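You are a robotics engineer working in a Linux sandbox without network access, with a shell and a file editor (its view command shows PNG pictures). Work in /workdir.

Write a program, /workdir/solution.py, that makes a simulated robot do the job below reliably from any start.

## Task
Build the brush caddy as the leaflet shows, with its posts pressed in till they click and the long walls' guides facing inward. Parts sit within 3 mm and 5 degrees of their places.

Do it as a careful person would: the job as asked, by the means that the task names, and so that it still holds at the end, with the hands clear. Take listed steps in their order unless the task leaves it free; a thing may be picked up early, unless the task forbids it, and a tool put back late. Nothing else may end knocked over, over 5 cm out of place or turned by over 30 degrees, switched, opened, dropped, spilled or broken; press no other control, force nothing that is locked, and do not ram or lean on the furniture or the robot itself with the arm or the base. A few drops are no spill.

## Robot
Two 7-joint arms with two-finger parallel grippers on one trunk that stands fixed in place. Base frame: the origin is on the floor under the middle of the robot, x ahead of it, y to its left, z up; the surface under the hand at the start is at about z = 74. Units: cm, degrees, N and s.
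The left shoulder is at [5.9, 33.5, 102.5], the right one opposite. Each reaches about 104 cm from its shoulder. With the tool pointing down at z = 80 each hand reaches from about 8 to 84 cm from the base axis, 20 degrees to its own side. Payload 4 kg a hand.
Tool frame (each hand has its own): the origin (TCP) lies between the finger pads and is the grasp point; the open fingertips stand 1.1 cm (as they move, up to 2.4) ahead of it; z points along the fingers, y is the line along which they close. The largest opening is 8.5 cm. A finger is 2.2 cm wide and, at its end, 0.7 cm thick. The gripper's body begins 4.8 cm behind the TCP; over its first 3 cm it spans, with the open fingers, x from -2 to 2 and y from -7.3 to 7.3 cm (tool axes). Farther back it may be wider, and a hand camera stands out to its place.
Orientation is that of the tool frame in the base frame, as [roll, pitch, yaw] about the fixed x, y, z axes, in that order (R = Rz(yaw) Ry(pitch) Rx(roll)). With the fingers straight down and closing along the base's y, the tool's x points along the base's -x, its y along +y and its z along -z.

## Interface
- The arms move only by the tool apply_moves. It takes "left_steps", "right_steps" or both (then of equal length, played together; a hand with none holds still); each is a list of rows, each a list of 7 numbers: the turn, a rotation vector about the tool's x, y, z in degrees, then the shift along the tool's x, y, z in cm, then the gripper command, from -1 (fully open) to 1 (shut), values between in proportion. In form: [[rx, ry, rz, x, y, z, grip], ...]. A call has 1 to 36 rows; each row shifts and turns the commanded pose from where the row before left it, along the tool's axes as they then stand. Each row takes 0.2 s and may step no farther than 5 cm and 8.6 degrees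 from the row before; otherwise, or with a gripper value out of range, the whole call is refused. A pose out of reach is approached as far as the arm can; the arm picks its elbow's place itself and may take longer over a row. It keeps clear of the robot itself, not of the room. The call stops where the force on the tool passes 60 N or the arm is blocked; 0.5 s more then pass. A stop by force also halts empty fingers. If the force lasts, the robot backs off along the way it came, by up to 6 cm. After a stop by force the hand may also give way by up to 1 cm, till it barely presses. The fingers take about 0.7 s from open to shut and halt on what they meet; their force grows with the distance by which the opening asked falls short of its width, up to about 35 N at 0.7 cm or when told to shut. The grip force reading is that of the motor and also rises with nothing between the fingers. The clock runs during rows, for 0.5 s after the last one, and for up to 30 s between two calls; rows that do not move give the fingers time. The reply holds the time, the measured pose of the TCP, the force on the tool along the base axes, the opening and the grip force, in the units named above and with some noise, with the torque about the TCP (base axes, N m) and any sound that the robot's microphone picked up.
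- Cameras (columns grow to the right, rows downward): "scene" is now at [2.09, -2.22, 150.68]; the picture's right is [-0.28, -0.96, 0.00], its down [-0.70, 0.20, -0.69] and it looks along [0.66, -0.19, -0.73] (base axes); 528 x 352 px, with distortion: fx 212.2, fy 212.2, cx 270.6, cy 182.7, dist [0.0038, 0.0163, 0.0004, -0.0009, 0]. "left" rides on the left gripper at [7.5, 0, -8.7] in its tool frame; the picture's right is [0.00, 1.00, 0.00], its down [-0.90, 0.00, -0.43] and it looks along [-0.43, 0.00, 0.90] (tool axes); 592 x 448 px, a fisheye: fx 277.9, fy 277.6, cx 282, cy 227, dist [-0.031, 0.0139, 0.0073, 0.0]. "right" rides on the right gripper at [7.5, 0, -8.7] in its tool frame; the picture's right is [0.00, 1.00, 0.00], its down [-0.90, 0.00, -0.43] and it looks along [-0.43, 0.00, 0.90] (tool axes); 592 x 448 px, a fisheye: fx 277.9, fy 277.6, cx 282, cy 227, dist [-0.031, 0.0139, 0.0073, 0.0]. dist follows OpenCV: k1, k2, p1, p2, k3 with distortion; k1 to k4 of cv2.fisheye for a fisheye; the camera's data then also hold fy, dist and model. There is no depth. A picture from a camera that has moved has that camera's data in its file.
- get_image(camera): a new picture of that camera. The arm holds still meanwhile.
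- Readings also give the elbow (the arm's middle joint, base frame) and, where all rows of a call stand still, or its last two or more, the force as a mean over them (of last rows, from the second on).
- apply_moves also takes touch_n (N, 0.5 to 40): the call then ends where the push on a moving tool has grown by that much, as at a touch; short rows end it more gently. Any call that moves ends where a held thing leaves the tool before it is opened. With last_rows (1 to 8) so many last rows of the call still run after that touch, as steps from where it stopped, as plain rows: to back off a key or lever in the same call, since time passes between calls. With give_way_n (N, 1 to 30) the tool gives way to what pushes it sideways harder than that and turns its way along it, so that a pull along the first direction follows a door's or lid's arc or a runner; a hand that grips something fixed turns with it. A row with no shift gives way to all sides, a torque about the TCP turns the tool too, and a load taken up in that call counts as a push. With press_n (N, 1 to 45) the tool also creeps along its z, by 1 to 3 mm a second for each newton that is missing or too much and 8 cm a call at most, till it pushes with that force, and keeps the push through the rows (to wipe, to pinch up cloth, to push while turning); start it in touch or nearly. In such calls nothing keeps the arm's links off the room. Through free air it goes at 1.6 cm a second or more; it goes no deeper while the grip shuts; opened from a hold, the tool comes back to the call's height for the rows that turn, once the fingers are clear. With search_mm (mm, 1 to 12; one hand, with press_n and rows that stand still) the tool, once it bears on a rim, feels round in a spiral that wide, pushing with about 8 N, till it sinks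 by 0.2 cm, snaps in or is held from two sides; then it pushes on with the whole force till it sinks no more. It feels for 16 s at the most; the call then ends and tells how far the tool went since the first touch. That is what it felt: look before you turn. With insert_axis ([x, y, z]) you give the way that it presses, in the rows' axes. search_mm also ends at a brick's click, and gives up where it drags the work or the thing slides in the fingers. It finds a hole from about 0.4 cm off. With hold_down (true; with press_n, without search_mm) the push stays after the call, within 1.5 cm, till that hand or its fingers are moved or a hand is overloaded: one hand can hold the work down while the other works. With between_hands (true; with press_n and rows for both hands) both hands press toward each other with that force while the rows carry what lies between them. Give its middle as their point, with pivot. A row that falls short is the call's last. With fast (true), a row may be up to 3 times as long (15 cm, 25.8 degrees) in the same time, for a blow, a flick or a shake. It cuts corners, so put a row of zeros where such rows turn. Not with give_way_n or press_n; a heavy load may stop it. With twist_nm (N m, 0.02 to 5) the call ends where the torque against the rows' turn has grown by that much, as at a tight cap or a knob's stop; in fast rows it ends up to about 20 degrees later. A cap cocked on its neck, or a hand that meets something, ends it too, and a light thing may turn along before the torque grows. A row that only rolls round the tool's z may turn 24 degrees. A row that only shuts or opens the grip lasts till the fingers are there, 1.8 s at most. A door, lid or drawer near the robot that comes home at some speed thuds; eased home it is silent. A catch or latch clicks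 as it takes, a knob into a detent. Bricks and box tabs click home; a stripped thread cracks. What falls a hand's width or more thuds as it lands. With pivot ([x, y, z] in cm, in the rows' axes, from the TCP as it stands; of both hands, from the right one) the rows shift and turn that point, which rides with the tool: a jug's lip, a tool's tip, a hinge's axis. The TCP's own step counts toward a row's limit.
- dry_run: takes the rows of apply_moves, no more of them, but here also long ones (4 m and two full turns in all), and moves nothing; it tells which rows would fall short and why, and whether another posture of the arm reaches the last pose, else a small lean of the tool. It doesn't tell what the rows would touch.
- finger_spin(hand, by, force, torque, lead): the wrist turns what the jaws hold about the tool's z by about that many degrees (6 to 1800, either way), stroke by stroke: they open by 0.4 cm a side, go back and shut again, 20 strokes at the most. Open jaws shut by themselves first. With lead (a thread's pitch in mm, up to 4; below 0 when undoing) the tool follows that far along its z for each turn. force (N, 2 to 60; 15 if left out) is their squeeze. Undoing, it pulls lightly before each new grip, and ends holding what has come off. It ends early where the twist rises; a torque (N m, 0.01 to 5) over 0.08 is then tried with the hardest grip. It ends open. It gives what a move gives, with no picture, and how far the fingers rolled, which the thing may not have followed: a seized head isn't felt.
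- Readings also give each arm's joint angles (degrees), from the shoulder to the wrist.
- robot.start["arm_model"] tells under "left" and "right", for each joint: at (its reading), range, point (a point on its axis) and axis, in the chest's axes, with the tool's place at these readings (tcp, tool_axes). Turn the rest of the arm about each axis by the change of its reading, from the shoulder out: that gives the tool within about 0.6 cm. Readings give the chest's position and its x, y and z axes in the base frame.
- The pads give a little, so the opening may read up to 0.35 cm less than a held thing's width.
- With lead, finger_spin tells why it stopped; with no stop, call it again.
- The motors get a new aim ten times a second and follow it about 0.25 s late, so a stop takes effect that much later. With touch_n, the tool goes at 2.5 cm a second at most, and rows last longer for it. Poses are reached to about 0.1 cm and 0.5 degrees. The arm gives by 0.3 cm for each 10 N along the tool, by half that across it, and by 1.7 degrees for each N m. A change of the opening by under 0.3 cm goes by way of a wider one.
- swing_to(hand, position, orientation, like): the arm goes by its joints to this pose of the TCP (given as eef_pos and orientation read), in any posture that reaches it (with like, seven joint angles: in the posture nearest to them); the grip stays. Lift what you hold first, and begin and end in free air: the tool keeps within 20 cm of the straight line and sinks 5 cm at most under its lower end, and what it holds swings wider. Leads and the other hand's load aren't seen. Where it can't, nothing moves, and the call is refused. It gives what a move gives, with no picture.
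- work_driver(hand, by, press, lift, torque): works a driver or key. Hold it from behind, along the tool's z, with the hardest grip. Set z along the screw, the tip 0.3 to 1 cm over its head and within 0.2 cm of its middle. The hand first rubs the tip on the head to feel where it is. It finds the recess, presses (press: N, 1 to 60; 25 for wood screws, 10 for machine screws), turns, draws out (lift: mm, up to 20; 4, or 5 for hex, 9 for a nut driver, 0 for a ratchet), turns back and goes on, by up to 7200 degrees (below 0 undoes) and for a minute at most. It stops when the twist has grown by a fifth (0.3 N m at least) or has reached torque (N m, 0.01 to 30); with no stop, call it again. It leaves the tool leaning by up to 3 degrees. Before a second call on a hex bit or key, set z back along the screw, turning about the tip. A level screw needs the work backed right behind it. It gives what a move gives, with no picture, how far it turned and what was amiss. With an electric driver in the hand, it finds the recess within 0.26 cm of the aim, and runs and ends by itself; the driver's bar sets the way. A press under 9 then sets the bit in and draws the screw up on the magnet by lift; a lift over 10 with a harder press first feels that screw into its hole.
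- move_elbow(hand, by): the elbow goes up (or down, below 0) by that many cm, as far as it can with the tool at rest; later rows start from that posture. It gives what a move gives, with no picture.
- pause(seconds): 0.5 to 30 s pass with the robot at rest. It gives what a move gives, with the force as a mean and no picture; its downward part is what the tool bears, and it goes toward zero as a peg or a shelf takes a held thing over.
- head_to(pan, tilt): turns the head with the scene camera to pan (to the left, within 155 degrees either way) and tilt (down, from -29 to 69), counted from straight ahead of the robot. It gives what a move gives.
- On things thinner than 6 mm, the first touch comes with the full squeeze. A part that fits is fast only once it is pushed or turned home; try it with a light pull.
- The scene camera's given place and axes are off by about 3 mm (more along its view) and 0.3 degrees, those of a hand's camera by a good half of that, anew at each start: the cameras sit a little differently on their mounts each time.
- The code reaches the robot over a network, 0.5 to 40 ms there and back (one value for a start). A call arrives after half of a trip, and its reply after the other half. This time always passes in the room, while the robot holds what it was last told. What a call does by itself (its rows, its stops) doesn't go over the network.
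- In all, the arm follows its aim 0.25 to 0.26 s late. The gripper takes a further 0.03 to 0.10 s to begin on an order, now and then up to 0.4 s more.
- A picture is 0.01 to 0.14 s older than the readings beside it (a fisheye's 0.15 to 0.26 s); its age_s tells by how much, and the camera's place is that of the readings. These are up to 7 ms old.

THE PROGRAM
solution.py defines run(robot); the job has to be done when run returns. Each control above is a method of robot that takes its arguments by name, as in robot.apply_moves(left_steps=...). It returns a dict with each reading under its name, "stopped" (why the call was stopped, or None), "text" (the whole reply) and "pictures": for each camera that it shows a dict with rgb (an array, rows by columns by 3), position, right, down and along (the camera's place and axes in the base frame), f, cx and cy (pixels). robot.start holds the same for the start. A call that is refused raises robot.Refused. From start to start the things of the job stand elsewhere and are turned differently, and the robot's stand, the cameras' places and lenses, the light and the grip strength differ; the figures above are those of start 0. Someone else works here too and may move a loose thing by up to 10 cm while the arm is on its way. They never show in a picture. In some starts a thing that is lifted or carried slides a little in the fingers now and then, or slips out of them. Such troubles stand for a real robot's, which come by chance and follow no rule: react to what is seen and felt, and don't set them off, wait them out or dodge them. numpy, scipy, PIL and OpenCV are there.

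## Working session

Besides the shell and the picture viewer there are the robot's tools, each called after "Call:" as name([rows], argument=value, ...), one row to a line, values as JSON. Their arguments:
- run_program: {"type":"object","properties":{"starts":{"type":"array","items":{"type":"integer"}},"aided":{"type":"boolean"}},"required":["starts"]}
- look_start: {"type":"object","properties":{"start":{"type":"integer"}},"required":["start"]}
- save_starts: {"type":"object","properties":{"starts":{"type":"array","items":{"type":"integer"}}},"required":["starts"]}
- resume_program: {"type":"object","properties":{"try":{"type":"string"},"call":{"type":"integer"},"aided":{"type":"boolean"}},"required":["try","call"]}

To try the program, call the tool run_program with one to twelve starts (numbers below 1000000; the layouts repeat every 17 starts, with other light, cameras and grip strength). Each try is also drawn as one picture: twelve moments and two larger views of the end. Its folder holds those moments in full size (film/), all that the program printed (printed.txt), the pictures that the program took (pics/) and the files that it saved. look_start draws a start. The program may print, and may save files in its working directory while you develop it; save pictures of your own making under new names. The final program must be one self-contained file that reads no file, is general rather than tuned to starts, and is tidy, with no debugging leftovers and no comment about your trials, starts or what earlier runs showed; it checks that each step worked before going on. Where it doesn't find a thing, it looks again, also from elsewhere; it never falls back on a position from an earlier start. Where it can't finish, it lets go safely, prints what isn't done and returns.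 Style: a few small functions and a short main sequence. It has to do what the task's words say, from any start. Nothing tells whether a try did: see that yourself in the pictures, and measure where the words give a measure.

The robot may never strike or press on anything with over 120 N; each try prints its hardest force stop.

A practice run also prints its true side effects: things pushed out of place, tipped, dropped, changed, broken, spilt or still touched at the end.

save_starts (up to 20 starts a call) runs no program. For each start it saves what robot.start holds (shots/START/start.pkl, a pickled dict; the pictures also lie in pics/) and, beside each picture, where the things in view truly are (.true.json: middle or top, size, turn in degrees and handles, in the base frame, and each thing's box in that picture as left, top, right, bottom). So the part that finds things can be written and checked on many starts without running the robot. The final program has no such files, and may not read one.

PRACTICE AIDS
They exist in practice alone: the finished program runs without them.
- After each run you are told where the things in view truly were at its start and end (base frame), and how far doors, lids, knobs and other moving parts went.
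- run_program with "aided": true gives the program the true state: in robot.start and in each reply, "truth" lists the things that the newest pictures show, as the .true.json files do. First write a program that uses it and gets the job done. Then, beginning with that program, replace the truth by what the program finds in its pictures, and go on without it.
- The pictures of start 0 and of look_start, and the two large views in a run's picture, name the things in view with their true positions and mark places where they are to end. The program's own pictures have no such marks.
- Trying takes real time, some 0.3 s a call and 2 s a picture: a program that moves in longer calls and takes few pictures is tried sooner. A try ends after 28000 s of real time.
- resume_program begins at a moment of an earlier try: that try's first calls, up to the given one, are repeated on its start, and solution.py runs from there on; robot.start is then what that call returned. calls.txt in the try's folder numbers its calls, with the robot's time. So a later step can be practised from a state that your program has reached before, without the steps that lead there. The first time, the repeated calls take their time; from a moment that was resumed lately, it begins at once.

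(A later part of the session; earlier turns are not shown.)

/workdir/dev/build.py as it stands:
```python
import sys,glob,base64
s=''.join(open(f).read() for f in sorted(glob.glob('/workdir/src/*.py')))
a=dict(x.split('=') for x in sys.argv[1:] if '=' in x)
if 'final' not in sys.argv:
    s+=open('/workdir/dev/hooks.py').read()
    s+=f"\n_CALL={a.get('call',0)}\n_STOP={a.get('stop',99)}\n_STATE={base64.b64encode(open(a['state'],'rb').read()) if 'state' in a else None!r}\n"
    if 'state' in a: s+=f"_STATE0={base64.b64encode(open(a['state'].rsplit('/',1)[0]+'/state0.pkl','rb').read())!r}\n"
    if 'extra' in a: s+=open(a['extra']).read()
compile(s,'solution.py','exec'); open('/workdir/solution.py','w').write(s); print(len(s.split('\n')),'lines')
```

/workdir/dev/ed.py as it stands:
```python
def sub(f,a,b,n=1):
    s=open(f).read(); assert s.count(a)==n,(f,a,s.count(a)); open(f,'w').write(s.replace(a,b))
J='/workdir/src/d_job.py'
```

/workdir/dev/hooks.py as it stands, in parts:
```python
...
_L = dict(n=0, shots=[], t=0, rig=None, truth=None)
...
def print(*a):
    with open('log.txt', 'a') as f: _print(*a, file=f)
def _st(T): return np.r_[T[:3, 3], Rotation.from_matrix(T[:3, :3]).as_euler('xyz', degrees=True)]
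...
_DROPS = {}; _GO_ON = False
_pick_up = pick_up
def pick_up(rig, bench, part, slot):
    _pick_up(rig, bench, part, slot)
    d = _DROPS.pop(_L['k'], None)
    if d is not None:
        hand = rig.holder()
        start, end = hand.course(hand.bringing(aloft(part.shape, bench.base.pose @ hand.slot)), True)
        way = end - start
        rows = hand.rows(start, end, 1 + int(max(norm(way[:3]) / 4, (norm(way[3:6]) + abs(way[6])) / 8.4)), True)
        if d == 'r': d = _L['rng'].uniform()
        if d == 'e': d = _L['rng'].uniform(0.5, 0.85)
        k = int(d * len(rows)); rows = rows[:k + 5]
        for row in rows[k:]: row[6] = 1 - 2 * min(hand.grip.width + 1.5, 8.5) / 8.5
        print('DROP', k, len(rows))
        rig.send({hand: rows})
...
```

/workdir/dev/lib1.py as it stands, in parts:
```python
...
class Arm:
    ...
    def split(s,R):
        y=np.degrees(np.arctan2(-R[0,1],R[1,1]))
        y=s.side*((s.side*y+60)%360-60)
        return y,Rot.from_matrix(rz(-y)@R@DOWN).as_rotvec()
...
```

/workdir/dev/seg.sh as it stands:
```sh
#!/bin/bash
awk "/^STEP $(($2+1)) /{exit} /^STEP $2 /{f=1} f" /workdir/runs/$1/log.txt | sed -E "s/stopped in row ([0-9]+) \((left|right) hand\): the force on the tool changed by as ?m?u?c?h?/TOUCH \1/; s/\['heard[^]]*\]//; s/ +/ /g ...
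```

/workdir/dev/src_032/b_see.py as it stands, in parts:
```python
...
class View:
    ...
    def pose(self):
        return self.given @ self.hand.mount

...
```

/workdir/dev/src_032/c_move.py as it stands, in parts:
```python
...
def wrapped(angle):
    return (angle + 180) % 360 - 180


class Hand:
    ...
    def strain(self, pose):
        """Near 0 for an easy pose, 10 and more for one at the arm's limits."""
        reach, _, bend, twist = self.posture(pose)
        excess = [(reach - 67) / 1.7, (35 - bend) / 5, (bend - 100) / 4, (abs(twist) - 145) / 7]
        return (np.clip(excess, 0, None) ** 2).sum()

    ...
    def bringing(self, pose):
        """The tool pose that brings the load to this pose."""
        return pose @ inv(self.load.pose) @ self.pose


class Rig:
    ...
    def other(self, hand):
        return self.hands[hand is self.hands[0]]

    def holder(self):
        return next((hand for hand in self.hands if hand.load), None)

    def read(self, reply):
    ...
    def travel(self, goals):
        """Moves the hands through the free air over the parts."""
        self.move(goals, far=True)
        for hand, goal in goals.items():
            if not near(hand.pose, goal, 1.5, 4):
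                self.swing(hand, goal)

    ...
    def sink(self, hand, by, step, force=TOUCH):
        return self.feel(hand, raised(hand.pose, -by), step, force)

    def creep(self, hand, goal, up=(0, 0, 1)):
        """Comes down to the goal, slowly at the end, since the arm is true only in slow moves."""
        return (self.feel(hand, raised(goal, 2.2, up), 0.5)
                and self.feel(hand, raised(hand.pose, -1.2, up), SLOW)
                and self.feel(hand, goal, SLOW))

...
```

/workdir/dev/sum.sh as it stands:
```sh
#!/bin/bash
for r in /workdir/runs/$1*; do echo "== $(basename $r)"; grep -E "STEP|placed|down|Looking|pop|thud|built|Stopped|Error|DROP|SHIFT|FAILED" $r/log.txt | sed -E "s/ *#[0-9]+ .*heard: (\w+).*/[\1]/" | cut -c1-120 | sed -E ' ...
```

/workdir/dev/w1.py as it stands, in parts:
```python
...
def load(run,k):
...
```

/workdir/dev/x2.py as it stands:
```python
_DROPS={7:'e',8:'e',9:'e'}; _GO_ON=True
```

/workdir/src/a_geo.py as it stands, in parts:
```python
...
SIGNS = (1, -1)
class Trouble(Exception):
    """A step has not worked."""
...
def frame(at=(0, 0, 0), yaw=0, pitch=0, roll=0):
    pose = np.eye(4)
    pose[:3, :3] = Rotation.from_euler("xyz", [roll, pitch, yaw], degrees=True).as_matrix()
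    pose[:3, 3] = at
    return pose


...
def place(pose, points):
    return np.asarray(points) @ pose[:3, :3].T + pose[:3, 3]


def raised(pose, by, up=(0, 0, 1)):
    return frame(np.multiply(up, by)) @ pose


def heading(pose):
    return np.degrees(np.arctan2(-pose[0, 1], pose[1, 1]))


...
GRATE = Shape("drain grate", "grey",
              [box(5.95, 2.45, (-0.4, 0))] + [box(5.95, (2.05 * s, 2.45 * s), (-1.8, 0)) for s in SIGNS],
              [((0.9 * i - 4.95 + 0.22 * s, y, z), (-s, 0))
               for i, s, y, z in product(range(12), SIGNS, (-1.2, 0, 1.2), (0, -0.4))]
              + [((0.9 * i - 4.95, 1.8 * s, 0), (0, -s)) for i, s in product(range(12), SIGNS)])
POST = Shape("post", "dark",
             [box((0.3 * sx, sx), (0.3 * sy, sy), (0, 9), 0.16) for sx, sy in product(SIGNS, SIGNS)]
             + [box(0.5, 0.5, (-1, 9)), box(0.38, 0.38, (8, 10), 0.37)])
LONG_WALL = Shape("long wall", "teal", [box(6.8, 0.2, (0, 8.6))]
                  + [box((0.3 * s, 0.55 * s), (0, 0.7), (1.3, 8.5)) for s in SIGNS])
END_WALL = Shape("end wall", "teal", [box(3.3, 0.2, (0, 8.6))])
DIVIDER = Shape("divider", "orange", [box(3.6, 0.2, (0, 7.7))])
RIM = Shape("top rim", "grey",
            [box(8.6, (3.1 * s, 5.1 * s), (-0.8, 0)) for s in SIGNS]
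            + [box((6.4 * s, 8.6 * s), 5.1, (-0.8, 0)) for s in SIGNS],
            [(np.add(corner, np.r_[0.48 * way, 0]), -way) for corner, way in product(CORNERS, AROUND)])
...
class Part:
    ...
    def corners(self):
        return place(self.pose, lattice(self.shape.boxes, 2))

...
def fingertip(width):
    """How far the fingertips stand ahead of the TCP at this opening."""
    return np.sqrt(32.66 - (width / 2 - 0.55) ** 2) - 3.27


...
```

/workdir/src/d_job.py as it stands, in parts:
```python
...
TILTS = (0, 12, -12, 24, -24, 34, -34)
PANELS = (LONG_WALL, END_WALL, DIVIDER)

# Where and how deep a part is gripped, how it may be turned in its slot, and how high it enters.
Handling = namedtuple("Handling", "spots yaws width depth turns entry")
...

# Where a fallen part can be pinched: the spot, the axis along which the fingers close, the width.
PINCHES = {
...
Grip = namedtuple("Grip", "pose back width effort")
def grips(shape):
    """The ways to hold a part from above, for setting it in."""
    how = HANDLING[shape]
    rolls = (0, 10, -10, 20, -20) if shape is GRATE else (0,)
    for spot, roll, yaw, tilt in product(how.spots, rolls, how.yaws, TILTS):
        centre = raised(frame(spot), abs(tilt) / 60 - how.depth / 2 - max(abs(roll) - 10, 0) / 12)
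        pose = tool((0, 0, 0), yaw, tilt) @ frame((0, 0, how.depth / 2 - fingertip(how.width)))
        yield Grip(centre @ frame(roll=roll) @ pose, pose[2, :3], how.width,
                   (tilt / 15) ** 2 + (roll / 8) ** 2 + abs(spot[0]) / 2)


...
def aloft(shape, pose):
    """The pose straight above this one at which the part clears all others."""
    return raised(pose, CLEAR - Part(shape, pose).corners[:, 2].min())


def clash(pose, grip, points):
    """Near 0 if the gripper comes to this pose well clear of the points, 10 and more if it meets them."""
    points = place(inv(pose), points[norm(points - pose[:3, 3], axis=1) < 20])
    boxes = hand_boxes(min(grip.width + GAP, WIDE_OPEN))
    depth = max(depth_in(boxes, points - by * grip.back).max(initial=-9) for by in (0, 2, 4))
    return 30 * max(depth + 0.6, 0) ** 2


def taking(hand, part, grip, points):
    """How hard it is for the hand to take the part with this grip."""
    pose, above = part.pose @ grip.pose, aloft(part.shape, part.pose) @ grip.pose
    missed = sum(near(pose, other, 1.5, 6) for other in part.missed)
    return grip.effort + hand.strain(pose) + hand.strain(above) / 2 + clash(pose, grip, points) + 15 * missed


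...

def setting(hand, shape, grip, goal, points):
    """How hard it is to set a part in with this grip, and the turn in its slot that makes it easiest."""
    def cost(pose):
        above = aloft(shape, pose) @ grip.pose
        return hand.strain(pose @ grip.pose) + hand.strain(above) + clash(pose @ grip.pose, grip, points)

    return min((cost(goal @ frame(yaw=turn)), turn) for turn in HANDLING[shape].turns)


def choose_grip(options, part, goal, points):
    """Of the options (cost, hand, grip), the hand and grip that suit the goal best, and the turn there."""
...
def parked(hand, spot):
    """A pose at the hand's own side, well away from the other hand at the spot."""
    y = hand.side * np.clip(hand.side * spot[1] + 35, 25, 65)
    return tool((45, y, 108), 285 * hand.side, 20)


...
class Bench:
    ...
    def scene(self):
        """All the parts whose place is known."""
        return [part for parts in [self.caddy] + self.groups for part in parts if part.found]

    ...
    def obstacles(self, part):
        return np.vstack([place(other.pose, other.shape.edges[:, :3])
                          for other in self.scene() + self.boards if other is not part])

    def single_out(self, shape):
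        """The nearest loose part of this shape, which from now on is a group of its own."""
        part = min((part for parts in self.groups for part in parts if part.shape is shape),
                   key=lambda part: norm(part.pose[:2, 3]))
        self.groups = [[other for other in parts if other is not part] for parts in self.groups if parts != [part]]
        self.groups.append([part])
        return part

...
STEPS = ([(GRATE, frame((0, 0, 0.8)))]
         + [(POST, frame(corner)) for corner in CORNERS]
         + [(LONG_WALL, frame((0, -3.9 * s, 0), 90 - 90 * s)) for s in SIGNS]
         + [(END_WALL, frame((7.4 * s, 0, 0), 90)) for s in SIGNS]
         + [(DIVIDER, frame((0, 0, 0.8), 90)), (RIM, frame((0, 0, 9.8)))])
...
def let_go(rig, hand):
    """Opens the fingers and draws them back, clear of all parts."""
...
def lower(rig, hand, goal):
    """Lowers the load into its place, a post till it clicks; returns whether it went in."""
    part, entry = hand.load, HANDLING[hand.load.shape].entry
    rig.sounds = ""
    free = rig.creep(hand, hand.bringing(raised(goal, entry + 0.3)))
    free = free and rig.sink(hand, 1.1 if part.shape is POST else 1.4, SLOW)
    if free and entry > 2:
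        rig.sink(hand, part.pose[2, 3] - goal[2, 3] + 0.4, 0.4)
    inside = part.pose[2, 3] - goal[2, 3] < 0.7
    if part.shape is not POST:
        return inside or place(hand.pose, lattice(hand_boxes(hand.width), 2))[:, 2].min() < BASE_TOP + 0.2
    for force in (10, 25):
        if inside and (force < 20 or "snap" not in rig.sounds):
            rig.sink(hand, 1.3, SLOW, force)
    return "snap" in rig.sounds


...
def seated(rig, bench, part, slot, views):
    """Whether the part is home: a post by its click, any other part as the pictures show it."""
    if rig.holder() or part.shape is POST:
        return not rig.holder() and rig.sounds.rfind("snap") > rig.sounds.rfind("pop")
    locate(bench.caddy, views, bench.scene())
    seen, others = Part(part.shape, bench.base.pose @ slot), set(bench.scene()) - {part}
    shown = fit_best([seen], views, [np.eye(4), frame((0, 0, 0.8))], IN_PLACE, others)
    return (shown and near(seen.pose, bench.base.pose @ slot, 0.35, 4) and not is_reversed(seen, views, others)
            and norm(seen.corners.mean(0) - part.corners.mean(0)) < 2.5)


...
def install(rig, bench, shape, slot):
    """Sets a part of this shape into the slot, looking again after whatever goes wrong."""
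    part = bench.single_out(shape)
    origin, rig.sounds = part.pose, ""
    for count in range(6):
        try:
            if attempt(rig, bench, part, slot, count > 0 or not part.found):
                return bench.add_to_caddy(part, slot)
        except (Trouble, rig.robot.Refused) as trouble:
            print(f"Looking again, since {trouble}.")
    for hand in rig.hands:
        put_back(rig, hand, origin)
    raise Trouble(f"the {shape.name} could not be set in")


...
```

View /workdir/dev/cut.png

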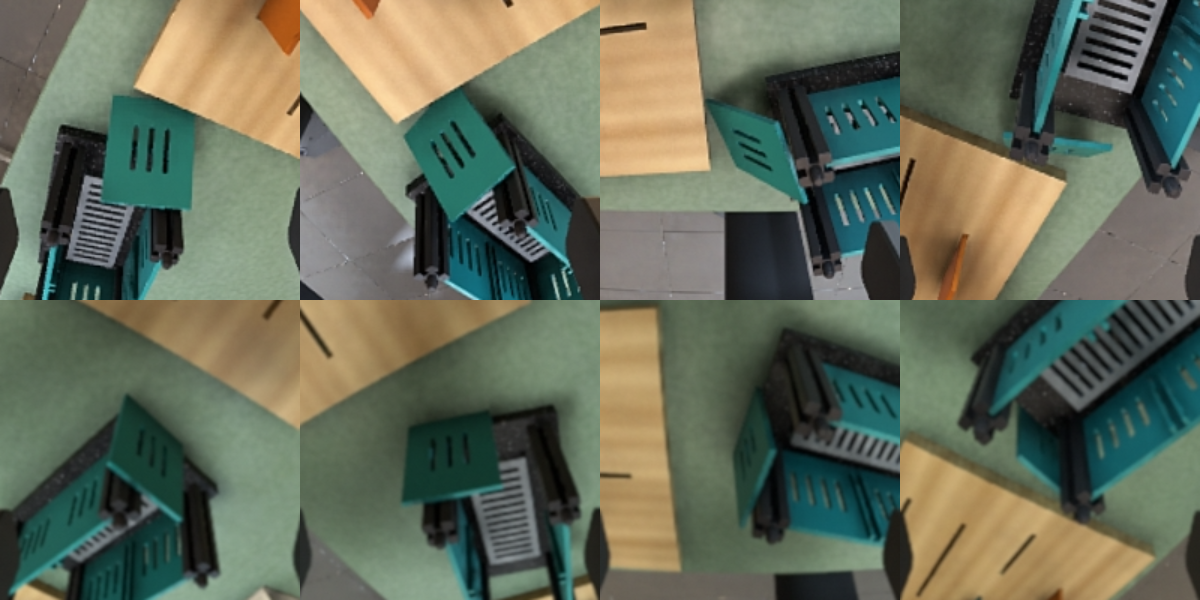

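```bash
cd /workdir; python3 - <<'E'
exec(open('dev/ed.py').read())
s=open(J).read()
a=s.index('# Where and how deep a part is gripped'); b=s.index('# Where a fallen part can be pinched')
s=s[:a]+'''# Where a part is gripped (spot, width) and how deep, how it may be turned in its slot, and how high it enters.
Handling = namedtuple("Handling", "spots yaws depth turns entry")
HALVES, QUARTERS = (0, 180), (0, 90, 180, 270)
HANDLING = {
    GRATE: Handling([((x, 0, 0), 4.9) for x in (0, -2, 2, -4, 4)], HALVES, 1.2, HALVES, 1.0),
    POST: Handling([((0, 0, 9), 2.0)], QUARTERS, 3.6, QUARTERS, 1.0),
    LONG_WALL: Handling([((0, 0.25, 8.6), 0.9)] + [((x, 0, 8.6), 0.4) for x in (-4, 4)], HALVES, 3.4, (0,), 9.0),
    END_WALL: Handling([((x, 0, 8.6), 0.4) for x in (0, -2.8, 2.8)], HALVES, 3.4, HALVES, 9.0),
    DIVIDER: Handling([((x, 0, 7.7), 0.4) for x in (0, -3, 3)], HALVES, 3.4, HALVES, 7.8),
    RIM: Handling([((2 * sx, 4.1 * sy, 0), 2.0) for sx, sy in product(SIGNS, SIGNS)], HALVES, 1.3, HALVES, 1.0)}

'''+s[b:]
open(J,'w').write(s)
sub(J,'''    for spot, roll, yaw, tilt in product(how.spots, rolls, how.yaws, TILTS):''','''    for (spot, width), roll, yaw, tilt in product(how.spots, rolls, how.yaws, TILTS):''')
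sub(J,'''how.depth / 2 - fingertip(how.width)))
        yield Grip(centre @ frame(roll=roll) @ pose, pose[2, :3], how.width,
                   (tilt / 15) ** 2 + (roll / 8) ** 2 + abs(spot[0]) / 2)''','''how.depth / 2 - fingertip(width)))
        yield Grip(centre @ frame(roll=roll) @ pose, pose[2, :3], width,
                   (tilt / 15) ** 2 + (roll / 8) ** 2 + abs(spot[0]) * (7 if shape in PANELS else 0.5))''')
sub(J,'''def setting(hand, shape, grip, goal, points):
    """How hard it is to set a part in with this grip, and the turn in its slot that makes it easiest."""
    def cost(pose):
        above = aloft(shape, pose) @ grip.pose
        return hand.strain(pose @ grip.pose) + hand.strain(above) + clash(pose @ grip.pose, grip, points)
''','''def free_run(shape, grip):
    """How far a part slides down its grooves by itself, since fingers at its corner cannot follow."""
    return 4 * (shape in (END_WALL, DIVIDER) and abs(grip.pose[0, 3]) > 2)


def setting(hand, shape, grip, goal, points):
    """How hard it is to set a part in with this grip, and the turn in its slot that makes it easiest."""
    def cost(pose):
        above, down = aloft(shape, pose) @ grip.pose, raised(pose, free_run(shape, grip)) @ grip.pose
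        return hand.strain(down) + hand.strain(above) + clash(down, grip, points)
''')
sub(J,'''    if free and entry > 2:
        rig.sink(hand, part.pose[2, 3] - goal[2, 3] + 0.4, 0.4)
    inside = part.pose[2, 3] - goal[2, 3] < 0.7
''','''    bottom = goal[2, 3] + free_run(part.shape, hand.grip)
    if free and part.shape in PANELS:
        rig.sink(hand, part.pose[2, 3] - bottom + 0.4, 0.4)
    inside = part.pose[2, 3] - bottom < 0.7
''')
sub(J,"return 4 * (shape","return 4.8 * (shape")
sub(J,"for count in range(6):","for count in range(8):")
sub('dev/hooks.py','''def pick_up(rig, bench, part, slot):
    _pick_up(rig, bench, part, slot)
''','''_PLACES = {}
def pick_up(rig, bench, part, slot):
    p = _PLACES.pop(_L['k'], None); how = HANDLING[part.shape]
    if p: HANDLING[part.shape] = how._replace(spots=[how.spots[p[4]]])
    _pick_up(rig, bench, part, slot)
    if p:
        HANDLING[part.shape] = how; hand = rig.holder(); B = bench.base.pose
        if (B[1, 1] if abs(B[1, 1]) > 0.7 else B[1, 0]) < 0: B = B @ frame(yaw=180)
        T = B @ frame((p[0], p[1], -1.4), p[2], 0, p[3])
        if not p[4] and abs(wrapped(heading(T) - heading(part.pose))) > 90: T = T @ frame(yaw=180)
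        rig.travel({hand: hand.bringing(aloft(part.shape, T)), rig.other(hand): parked(rig.other(hand), T[:3, 3])}); rig.creep(hand, hand.bringing(T)); let_go(rig, hand)
        print('DROP placed', _st(part.pose)); raise Trouble('it was placed')
''')
E
cat > dev/w2.py <<'E'
exec(open('dev/w1.py').read().split('for run in')[0])
hands=(Hand('left',1),Hand('right',-1))
def choose(b,p,slot):
    pts=b.obstacles(p); goal=b.base.pose@slot
    o=[(taking(h,p,g,pts)+max(-h.side*(p.pose-goal)[1,3],0)/5,h,g) for h,g in product(hands,grips(p.shape))]
    h,g,t=choose_grip(o,p,goal,pts)
    return h.name[0],g.pose[0,3].round(1),round(np.degrees(np.arcsin(g.pose[0,2]))),round(taking(h,p,g,pts),1),round(clash(p.pose@g.pose,g,pts),1),round(setting(h,p.shape,g,goal,pts)[0],1)
for run,k,v in (('034_start10',8,[48.33,8.57,74.09,34.11,-0.12,24.34]),('034_start12',7,[53.62,14.27,74.03,-5.91,0.13,164.85])):
    b=load('runs/'+run,k); p=b.single_out(STEPS[k][0]); p.pose=frame(v[:3],*v[3:][::-1]); print(run,*choose(b,p,STEPS[k][1]))
for run in sorted(glob.glob('runs/024*')+glob.glob('runs/034*')):
    out=[]
    for k in (0,5,6,7,8,9):
        try: b=load(run,k)
        except Exception as e: continue
        p=b.single_out(STEPS[k][0]); out.append(' '.join(map(str,choose(b,p,STEPS[k][1]))))
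    print(run[5:],' | '.join(out))
E
python3 dev/w2.py
```

```text
034_start10 r -2.8 0 22.0 2.4 0.0
034_start12 l -2.8 0 19.6 0 0.0
024_start36 l -0.0 0 0.1 0 0.0 | l 0.0 0 0.0 0 0.0 | l -0.0 0 0.0 0 0.0 | l -0.0 0 0.0 0 0.0 | l -0.0 0 0.0 0 0.0 | l 0.0 0 0.5 0 0.0
024_start37 r -3.7 -12 18.9 0 3.1 | l -0.2 12 1.5 0 0.0 | l 0.3 -24 7.2 0 0.0 | l 0.4 -34 5.1 0 12.1 | l -0.0 0 0.0 0 0.0 | l 0.2 -12 0.6 0 0.7
024_start38 r 0.0 0 0.1 0 0.0 | l 0.0 0 0.0 0 0.0 | l 0.2 -12 0.7 0 0.0 | l -0.2 12 0.6 0 9.0 | l -0.0 0 0.0 0 0.0 | l -0.0 0 0.0 0 0.0
024_start39 r -0.0 0 0.0 0 0.0 | l 0.0 0 0.0 0 0.0 | l -0.0 0 0.0 0 0.0 | l -0.0 0 0.0 0 0.6 | l -0.0 0 0.0 0 0.0 | l -0.0 0 0.0 0 0.0
024_start40 l -0.0 0 0.0 0 0.0 | l -0.0 0 0.0 0 0.0 | l -0.0 0 0.0 0 0.0 | l 0.2 -12 0.6 0 0.1 | l -0.0 0 0.0 0 0.0 | l -0.0 0 0.0 0 0.0
024_start41 r 0.0 0 0.0 0 0.0 | l -0.0 0 0.0 0 0.0 | l 0.2 -12 0.6 0 0.0 | l 0.2 -12 0.6 0 0.9 | l -0.0 0 0.0 0 0.0 | l -0.0 0 0.0 0 0.0
024_start42 l -0.6 24 2.6 0 0.0 | l -0.0 0 0.0 0 0.0 | l -0.0 0 6.3 0 0.0 | l 0.2 -12 0.6 0 0.1 | l -0.0 0 0.0 0 0.0 | l -0.0 0 0.0 0 0.0
024_start43 l -0.0 0 0.0 0 0.2 | l -0.0 0 0.0 0 0.0 | l 0.2 -12 6.4 0 3.8 | l -0.2 12 0.6 0 0.1 | l -0.0 0 0.0 0 0.0 | l 0.2 -12 0.6 0 0.0
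024_start44 r -0.0 0 0.6 0 0.0 | l 0.0 0 0.0 0 0.0 | l -0.0 0 0.0 0 0.0 | l -0.2 12 0.6 0 0.1 | l -0.0 0 0.0 0 0.0 | l -0.0 0 0.0 0 0.0
024_start45 r 0.3 -12 0.6 0 0.0 | l -0.0 0 0.0 0 0.0 | l 0.2 -12 0.6 0 0.0 | l -0.2 12 0.6 0 0.1 | l -0.0 0 0.0 0 0.0 | l -0.0 0 0.0 0 0.0
024_start46 r 0.3 -12 0.6 0 0.0 | l -0.0 0 0.0 0 0.0 | l -0.0 0 0.0 0 0.0 | l -0.0 0 0.0 0 0.0 | l -0.0 0 0.0 0 0.0 | l -0.0 0 0.1 0 0.0
024_start47 r -4.0 0 11.4 7.8 0.0 | l -0.0 0 0.0 0 0.0 | l -0.0 0 0.0 0 0.0 | l -0.0 0 0.0 0 0.0 | l -0.0 0 0.0 0 0.0 | l -0.0 0 0.0 0 0.0
034_start10 r 0.0 0 0.5 0 0.0 | l 0.0 0 0.0 0 0.0 | l -0.0 0 0.0 0 0.0 | l -0.0 0 0.0 0 0.7 | l -0.0 0 0.0 0 0.0 | l -0.0 0 0.0 0 0.0
034_start12 r 0.3 -12 0.6 0 0.0 | l -0.0 0 0.0 0 0.0 | l -0.0 0 0.0 0 0.0 | l -0.0 0 0.0 0 0.0 | l -0.0 0 0.0 0 0.0 | l 0.0 0 0.1 0 0.0
034_start7 r 0.0 0 0.0 0 0.0 | l -0.0 0 0.0 0 0.0 | l 0.2 -12 0.6 0 0.0 | l -0.2 12 0.6 0 0.5 | l -0.0 0 0.0 0 0.0 | l -0.0 0 0.0 0 0.0
```

```bash
cd /workdir; sed -i 's/(7 if shape in PANELS else 0.5)/(10 if shape in PANELS else 0.5)/' src/d_job.py; cat > dev/w3.py <<'E'
exec(open('dev/w2.py').read().split('for run in sorted')[0])
for run in sorted(glob.glob('runs/024*')+glob.glob('runs/029*')+glob.glob('runs/03[014]*')):
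    b=load(run,0); p=b.single_out(GRATE); a=choose(b,p,STEPS[0][1]); b.boards=[]; c=choose(b,p,STEPS[0][1])
    if a!=c: print(run[5:],*a,'|',*c)
E
python3 dev/w3.py; grep -m1 -A6 "  grip" runs/024_start47/log.txt | cut -c1-150
echo "_PLACES={7:(9.9,3.5,90,-5,1),8:(3,9.3,90,-9,0),9:(-9.9,-3.5,90,5,1)}; _GO_ON=True" > dev/x2.py; python3 dev/build.py extra=dev/x2.py stop=10
```

```text
034_start10 r -2.8 0 30.4 2.4 0.0
034_start12 l -2.8 0 28.0 0 0.0
024_start47 r -4.0 0 11.4 7.8 0.0 | r -2.0 0 1.0 0 0.0
029_start1 r 0.0 0 0.2 0.2 0.0 | r -0.0 0 0.0 0 0.0
030_start1 r -0.0 0 0.3 0.3 0.0 | r -0.0 0 0.0 0 0.0
030_start16 r -0.3 12 1.2 0.2 0.0 | r 0.0 0 0.0 0 0.0
031_start1 r -0.0 0 0.1 0.1 0.0 | r -0.0 0 0.0 0 0.0
  grip right [ -2.    -0.     0.92   0.    -0.   180.  ] 4.9 [62.96 -7.12 58.86 18.28]
   #22 t63.4 apply [3]  r [68.25, -41.78, 81.88] F[0.0, 0.0, -1.3] w6.62   
   #23 t65.5 apply [7] {'touch_n': 6} r [68.36, -42.04, 78.71] F[-0.1, 0.3, 0.6] w6.62   
   #24 t67.8 apply [9] {'touch_n': 6} r [68.31, -42.03, 77.58] F[0.2, 0.7, 0.2] w6.62   
   #25 t69.5 apply [7] {'touch_n': 6} r [68.32, -42.06, 77.25] F[-0.7, 0.0, -0.1] w6.62 stopped in row 6 (right hand): the force on the tool changed b
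   #26 t71.0 apply [1]  r [68.33, -41.96, 77.36] F[-0.4, 0.0, 2.8] w4.9   
   #27 t72.1 apply [3]  r [68.27, -41.91, 79.77] F[0.3, 0.1, -0.9] w4.9   
1331 lines
```

```bash
cd /workdir; python3 - <<'E'
exec(open('dev/ed.py').read())
sub(J,'''        return np.vstack([place(other.pose, other.shape.edges[:, :3])
                          for other in self.scene() + self.boards if other is not part])
''','''        """Points on the edges of the other parts and, for a part that lies low, of the boards."""
        others = [other for other in self.scene() if other is not part] + (self.boards if part.fallen else [])
        return np.vstack([place(other.pose, other.shape.edges[:, :3]) for other in others])
''')
E
echo "_PLACES={7:(9.9,3.5,90,-5,1),8:(3,9.3,90,-9,0),9:(-9.9,-4.2,90,5,1)}; _GO_ON=True" > dev/x2.py; python3 dev/build.py extra=dev/x2.py stop=10
```

```text
1332 lines
```

Call:
run_program(starts=[1])

```text
start 1: the program ran to its end; ended at 1403 s after 720 calls; force stops 0; side effects: none; picture: runs/035_start1/film.png
truly, at the start (base frame, cm): caddy base middle [48.4, -11.8, 74.8], turned -6.0 degrees; drain grate middle [48.6, -51.3, 75.7], turned 14.0 degrees; long wall panel middle [59.2, 22.0, 78.9], turned -90.0 degrees; end wall panel middle [48.0, 27.8, 78.9], turned -90.0 degrees; long wall panel middle [53.7, 22.0, 78.9], turned -90.0 degrees; end wall panel middle [48.0, 16.2, 78.9], turned -90.0 degrees; dividing panel middle [41.5, 22.0, 78.4], turned -90.0 degrees; top rim middle [48.8, -34.7, 77.0], turned -95.0 degrees; corner post middle [57.8, -26.5, 80.2], turned -95.0 degrees; corner post middle [57.2, -32.5, 80.2], turned -95.0 degrees; corner post middle [56.7, -38.5, 80.2], turned -95.0 degrees; corner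 post middle [56.1, -44.5, 80.2], turned -95.0 degrees; post block middle [47.0, -34.6, 75.3], turned -95.0 degrees; panel rack middle [49.0, 22.0, 74.9], turned -90.0 degrees; caddy leaflet middle [79.3, -27.8, 87.3], turned -95.0 degrees
truly, at the end (base frame, cm): caddy base middle [48.5, -11.9, 74.8], turned -7.0 degrees; drain grate middle [48.6, -11.8, 75.5], turned -7.0 degrees; long wall panel middle [48.9, -8.3, 79.9], turned -7.0 degrees; end wall panel middle [41.2, -10.9, 79.9], turned -97.0 degrees; long wall panel middle [48.1, -15.4, 79.9], turned 173.0 degrees; end wall panel middle [55.9, -12.8, 79.9], turned -97.0 degrees; dividing panel middle [48.5, -11.9, 80.2], turned 83.0 degrees; top rim middle [48.8, -34.7, 77.0], turned -95.0 degrees; corner post middle [56.3, -8.9, 80.2], turned -97.0 degrees; corner post middle [55.4, -16.6, 80.2], turned -97.0 degrees; corner post middle [41.7, -7.1, 80.2], turned -7.0 degrees; corner post middle [40.7, -14.8, 80.2], turned -97.0 degrees; post block middle [47.0, -34.6, 75.3], turned -95.0 degrees; panel rack middle [49.0, 22.0, 74.9], turned -90.0 degrees; caddy leaflet middle [79.3, -27.8, 87.3], turned -95.0 degrees; yellow dishcloth middle [76.1, 6.4, 76.5]
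```

```bash
cd /workdir; dev/sum.sh 035 | sed -E 's/Looking again, since//g' | cut -c1-1000; for k in 7 8 9; do echo "== $k"; dev/seg.sh 035_start1 $k | grep -E "near|grip|Looking|DROP|TOUCH|stopped|WAY|press_n|down|placed" | head -24; done
```

```text
== 035_start1
|0 d0.44 T |1 d0.03 T |2 d0.83 d0.16 T |3 d0.88 d0.1 T |4 d0.11 T |5 d0.09 T |6 d0.07 T |7 DROP [  it was placed. F d9.07 d4.57 F T |8 DROP [  it was placed. F  the end wall was not gripped. F  the end wall was not gripped. F d0.09 T |9 DROP [  it was placed. F d4.42 F T 
== 7
 grip left [ -2.95 0. 7.82 0. -12. 0. ] 0.4 [ 50.89 -32.49 55.65 40.21]
DROP placed [58.77 -9.62 74.08 -4.98 -0.25 82.94]
Looking again, since it was placed.
 near end wall True 0.96 [58.75 -9.55 74.05 -8.5 -0.08 83.4 ] 9.9
placed False
 grip right [ -2.95 0. 7.82 0. 12. 180. ] 0.4 [49.45 18.27 30.55 59.5 ]
 #275 t495.9 apply [10]  r [55.43, -15.8, 92.5] F[0.5, -0.6, 0.5] w0.41 TOUCH 6 
down [ 0.02 -0.03 9.07 -0.03 -0.35 0. ] False
down [ 0.02 -0.06 4.57 0. -0.16 0.14] True
placed False
 near end wall True 0.94 [ 55.88 -12.89 75.64 -0.08 0.45 83.15] 14.8
 near end wall True 0.95 [ 55.93 -12.89 75.63 -0.39 0.34 83.14] 26.6
placed True
== 8
 grip left [-0. 0. 7.63 0. -0. 0. ] 0.4 [43.79 -7.78 40.13 66.12]
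 #361 t682.1 apply [10]  l [51.57, -2.75, 83.27] F[-0.8, 0.8, 0.6] w0.39 TOUCH 5 
DROP placed [52.78 -3.01 75.64 -9.2 -0.2 82.8 ]
Looking again, since it was placed.
 near end wall True 0.95 [ 53.03 -3.07 74.18 -89.84 -1.64 82.84] 15.3
 near end wall True 0.96 [ 53.03 -3.06 74.2 -90.08 -1.31 82.83] 26.4
placed False
 grip left [ 0. -0.94 2. 180. -89.92 -90. ] 6.6 [ 58.41 -39.41 50.82 -40.93]
 #423 t827.6 apply [16]  l [51.02, -2.94, 84.81] F[0.1, 0.2, 1.3] w8.52 TOUCH 10 
 #424 t828.6 apply [15]  l [51.04, -2.98, 84.8] F[0.8, 0.0, 1.6] w8.52 TOUCH 2 
Looking again, since the end wall was not gripped.
 near end wall True 0.94 [ 53.04 -3.06 74.2 -89.91 -1.49 82.86] 16.0
placed False
 WAY [-1.03 3.31 0. -0.48 0.55 0. ] 1.3
 #468 t931.5 apply [7]  l [48.85, -2.56, 76.77] F[-0.3, 1.5, 0.6] w0.24 TOUCH 7 
 #469 t933.4 apply [7] {'press_n': 5} l [47.83, 0.65, 76.78] F[-0.1, -1.3, 7.0] w0.24 
 #470 t934.4 apply [2] {'press_n': 5} l [47.37, 1.28, 76.81] F[0.3, 0.2, 4.4] w0.24 
 near end wall True 0.93 [ 51.44 0.69 74.21 -90.25 -0.88 83.29] 17.4
 grip left [ 0. -0.94 2. 180. -89.75 -90. ] 6.6 [ 54.73 -37.23 45.22 -40.84]
 #517 t1037.5 apply [8]  l [49.42, 0.79, 75.39] F[0.1, 0.5, 1.0] w8.53 TOUCH 8 
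Looking again, since the end wall was not gripped.
 near end wall True 0.9 [ 55.41 2.77 74.15 -88.99 -1.2 82.76] 13.7
placed False
 WAY [] 0.0
== 9
 grip left [ -3. -0. 6.73 0. -0. 180. ] 0.4 [ 37.88 -13.55 32.85 56.42]
DROP placed [ 38.16 -14.77 74.19 4.9 -0.2 83.1 ]
Looking again, since it was placed.
 near divider True 0.91 [ 38.06 -15.03 74.02 10.31 0.18 83.38] 4.0
placed False
 grip right [ -3. -0. 6.73 0. -0. 180. ] 0.4 [42.17 21.01 43.42 53.2 ]
down [-0.07 0.05 4.42 0.05 0.1 0.12] True
placed False
 near divider True 0.96 [ 48.5 -11.95 76.5 -0.01 0.26 83.28] 4.6
 near divider True 0.97 [ 48.5 -11.94 76.49 -0.06 0.26 83.29] 8.0
placed True
```

```bash
cd /workdir; grep -E "#(51[2-9]|52[0-9]|53[0-9]) " runs/035_start1/log.txt | cut -c1-190 | sed -E 's/ +/ /g'; n=$(grep -n "#518 " runs/035_start1/log.txt | cut -d: -f1); sed -n "$n,$((n+22))p" runs/035_start1/log.txt | grep -v "#" | cut -c1-170
```

```text
 #514 t1030.7 apply [16] {'touch_n': 6} l [49.51, 0.92, 80.92] F[0.5, -0.1, -0.5] w8.53 
 #515 t1032.8 apply [8] {'touch_n': 6} l [49.36, 1.0, 77.3] F[-0.1, 0.7, 0.2] w8.53 
 #516 t1034.9 apply [8] {'touch_n': 6} l [49.37, 1.05, 76.19] F[0.6, 0.0, 0.0] w8.53 
 #517 t1037.5 apply [8] {'touch_n': 6} l [49.42, 0.79, 75.39] F[0.1, 0.5, 1.0] w8.53 stopped in row 8 (left hand): the force on the tool changed by as much 
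 #518 t1039.5 apply [1] l [49.8, 0.44, 76.77] F[-0.6, -1.1, 21.8] w0.01 
 #519 t1041.2 apply [1] l [49.83, 0.42, 76.79] F[0.6, -0.4, -0.5] w8.36 
 #520 t1042.5 apply [4] l [49.54, 0.83, 79.99] F[0.3, -0.9, 0.5] w8.36 
 #521 t1043.7 apply [3] l [49.64, 0.71, 87.99] F[0.5, 0.4, 0.0] w8.36 
 #522 t1051.5 apply [36, 36] l [42.34, 22.83, 108.14] F[0.5, 0.4, 0.2] w8.36 r [42.41, -22.84, 108.24] F[-0.8, -0.7, 0.6] w8.54 
 #523 t1052.4 apply [1, 1] l [45.05, 21.89, 104.87] F[0.9, -0.1, 0.3] w8.36 r [45.1, -21.93, 104.96] F[0.1, -0.8, 0.1] w8.54 
 #527 t1055.7 apply [7, 7] l [61.98, 28.13, 102.98] F[-0.2, -1.2, -0.4] w8.36 r [61.88, -28.04, 102.98] F[-0.6, -0.2, 0.1] w8.54 
 #531 t1058.7 apply [6, 6] l [56.1, 41.91, 102.7] F[-0.4, 0.0, 0.6] w8.36 r [56.08, -42.08, 102.95] F[-0.4, -0.6, 0.3] w8.54 
 #535 t1062.3 apply [8, 8] l [38.03, 30.02, 106.23] F[-0.2, 0.7, -0.3] w8.36 r [37.89, -30.01, 106.01] F[0.3, -0.8, -0.1] w8.54 
 #539 t1076.4 apply [36, 36] l [51.45, 9.77, 95.32] F[0.2, 0.1, -0.2] w8.36 r [45.15, -32.33, 108.08] F[0.1, -0.7, -0.3] w8.54 
Looking again, since the end wall was not gripped.
  best base 1 True 0.83 [ 48.54 -11.86  75.57   0.    -0.    -7.05] [0.74 0.86] 0.7
  best top rim 1 True 0.82 [ 48.78 -34.84  77.4   -0.    -0.    84.74] [0.19 0.79] 0.2
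  best divider 1 True 0.85 [ 41.48  21.93  74.6    0.     0.   -89.77] [0.69 0.2 ] 0.1
  best end wall 1 False 0.11 [ 51.43   0.71  74.21 -90.25  -0.88  83.16] [0.12 0.07] 0.1
  search end wall 1 True [ 55.39   2.81  74.29 -90.25  -0.74  83.16] 3.7
```

```bash
cd /workdir; for d in runs/032* runs/034* runs/035*; do echo $d $(stat -c %y $d/* | cut -c12-19 | sort | sed -n '1p;$p') $(wc -l < $d/calls.txt); done; python3 - <<'E'
exec(open('dev/ed.py').read())
sub(J,"norm(seen.corners.mean(0) - part.corners.mean(0)) < 2.5","norm((seen.corners - part.corners).mean(0)[:2]) < 2.5")
E
sed -n '/^def seated/,/^def install/p' src/d_job.py; ps aux --sort=-%cpu | head -3 | cut -c1-150
```

```text
runs/032_start48 00:00:00 12:25:19 302
runs/032_start49 00:00:00 12:31:57 377
runs/032_start50 00:00:00 12:32:24 390
runs/032_start51 00:00:00 12:37:15 445
runs/032_start52 00:00:00 12:30:24 349
runs/032_start53 00:00:00 12:29:39 343
runs/032_start54 00:00:00 12:26:51 303
runs/032_start55 00:00:00 12:26:14 311
runs/032_start56 00:00:00 12:34:08 433
runs/032_start57 00:00:00 12:23:57 294
runs/032_start58 00:00:00 12:31:41 371
runs/032_start59 00:00:00 12:28:39 345
runs/034_start10 00:00:00 13:54:14 733
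runs/034_start12 00:00:00 13:51:38 647
runs/034_start7 00:00:00 13:44:07 501
runs/035_start1 00:00:00 14:31:16 719
def seated(rig, bench, part, slot, views):
    """Whether the part is home: a post by its click, any other part as the pictures show it."""
    if rig.holder() or part.shape is POST:
        return not rig.holder() and rig.sounds.rfind("snap") > rig.sounds.rfind("pop")
    locate(bench.caddy, views, bench.scene())
    seen, others = Part(part.shape, bench.base.pose @ slot), set(bench.scene()) - {part}
    shown = fit_best([seen], views, [np.eye(4), frame((0, 0, 0.8))], IN_PLACE, others)
    return (shown and near(seen.pose, bench.base.pose @ slot, 0.35, 4) and not is_reversed(seen, views, others)
            and norm((seen.corners - part.corners).mean(0)[:2]) < 2.5)


def attempt(rig, bench, part, slot, again):
    """One try at a part, from wherever it now is; returns whether it is home."""
    if again and seated(rig, bench, part, slot, look_again(rig, bench, part)):
        return True
    if not rig.holder():
        legs = part.missed and way_out(part, bench.obstacles(part))
        if legs:
            slide(rig, part, legs, bench.obstacles(part))
            look_again(rig, bench, part)
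        pick_up(rig, bench, part, slot)
    if rig.holder().slot is None:
        hand_over(rig, bench, rig.holder(), slot)
    put_in(rig, bench, rig.holder())
    return seated(rig, bench, part, slot, [] if part.shape is POST else rig.look())


def install(rig, bench, shape, slot):
USER       PID %CPU %MEM    VSZ   RSS TTY      STAT START   TIME COMMAND
agent     2958  5.2  0.0   5528  2860 ?        S    14:33   0:00 bash /dev/fd/3
```

```bash
cd /workdir; cat > dev/x2.py <<'E'
_get_ready = get_ready
def get_ready(rig):
    r = _L['rng']; _DROPS.update({int(r.choice([5, 6, 7, 8, 9])): 'e', int(r.choice([0, 3, 4, 4, 10, 10])): 'r'})
    return _get_ready(rig)
E
python3 dev/build.py extra=dev/x2.py
```

```text
1335 lines
```

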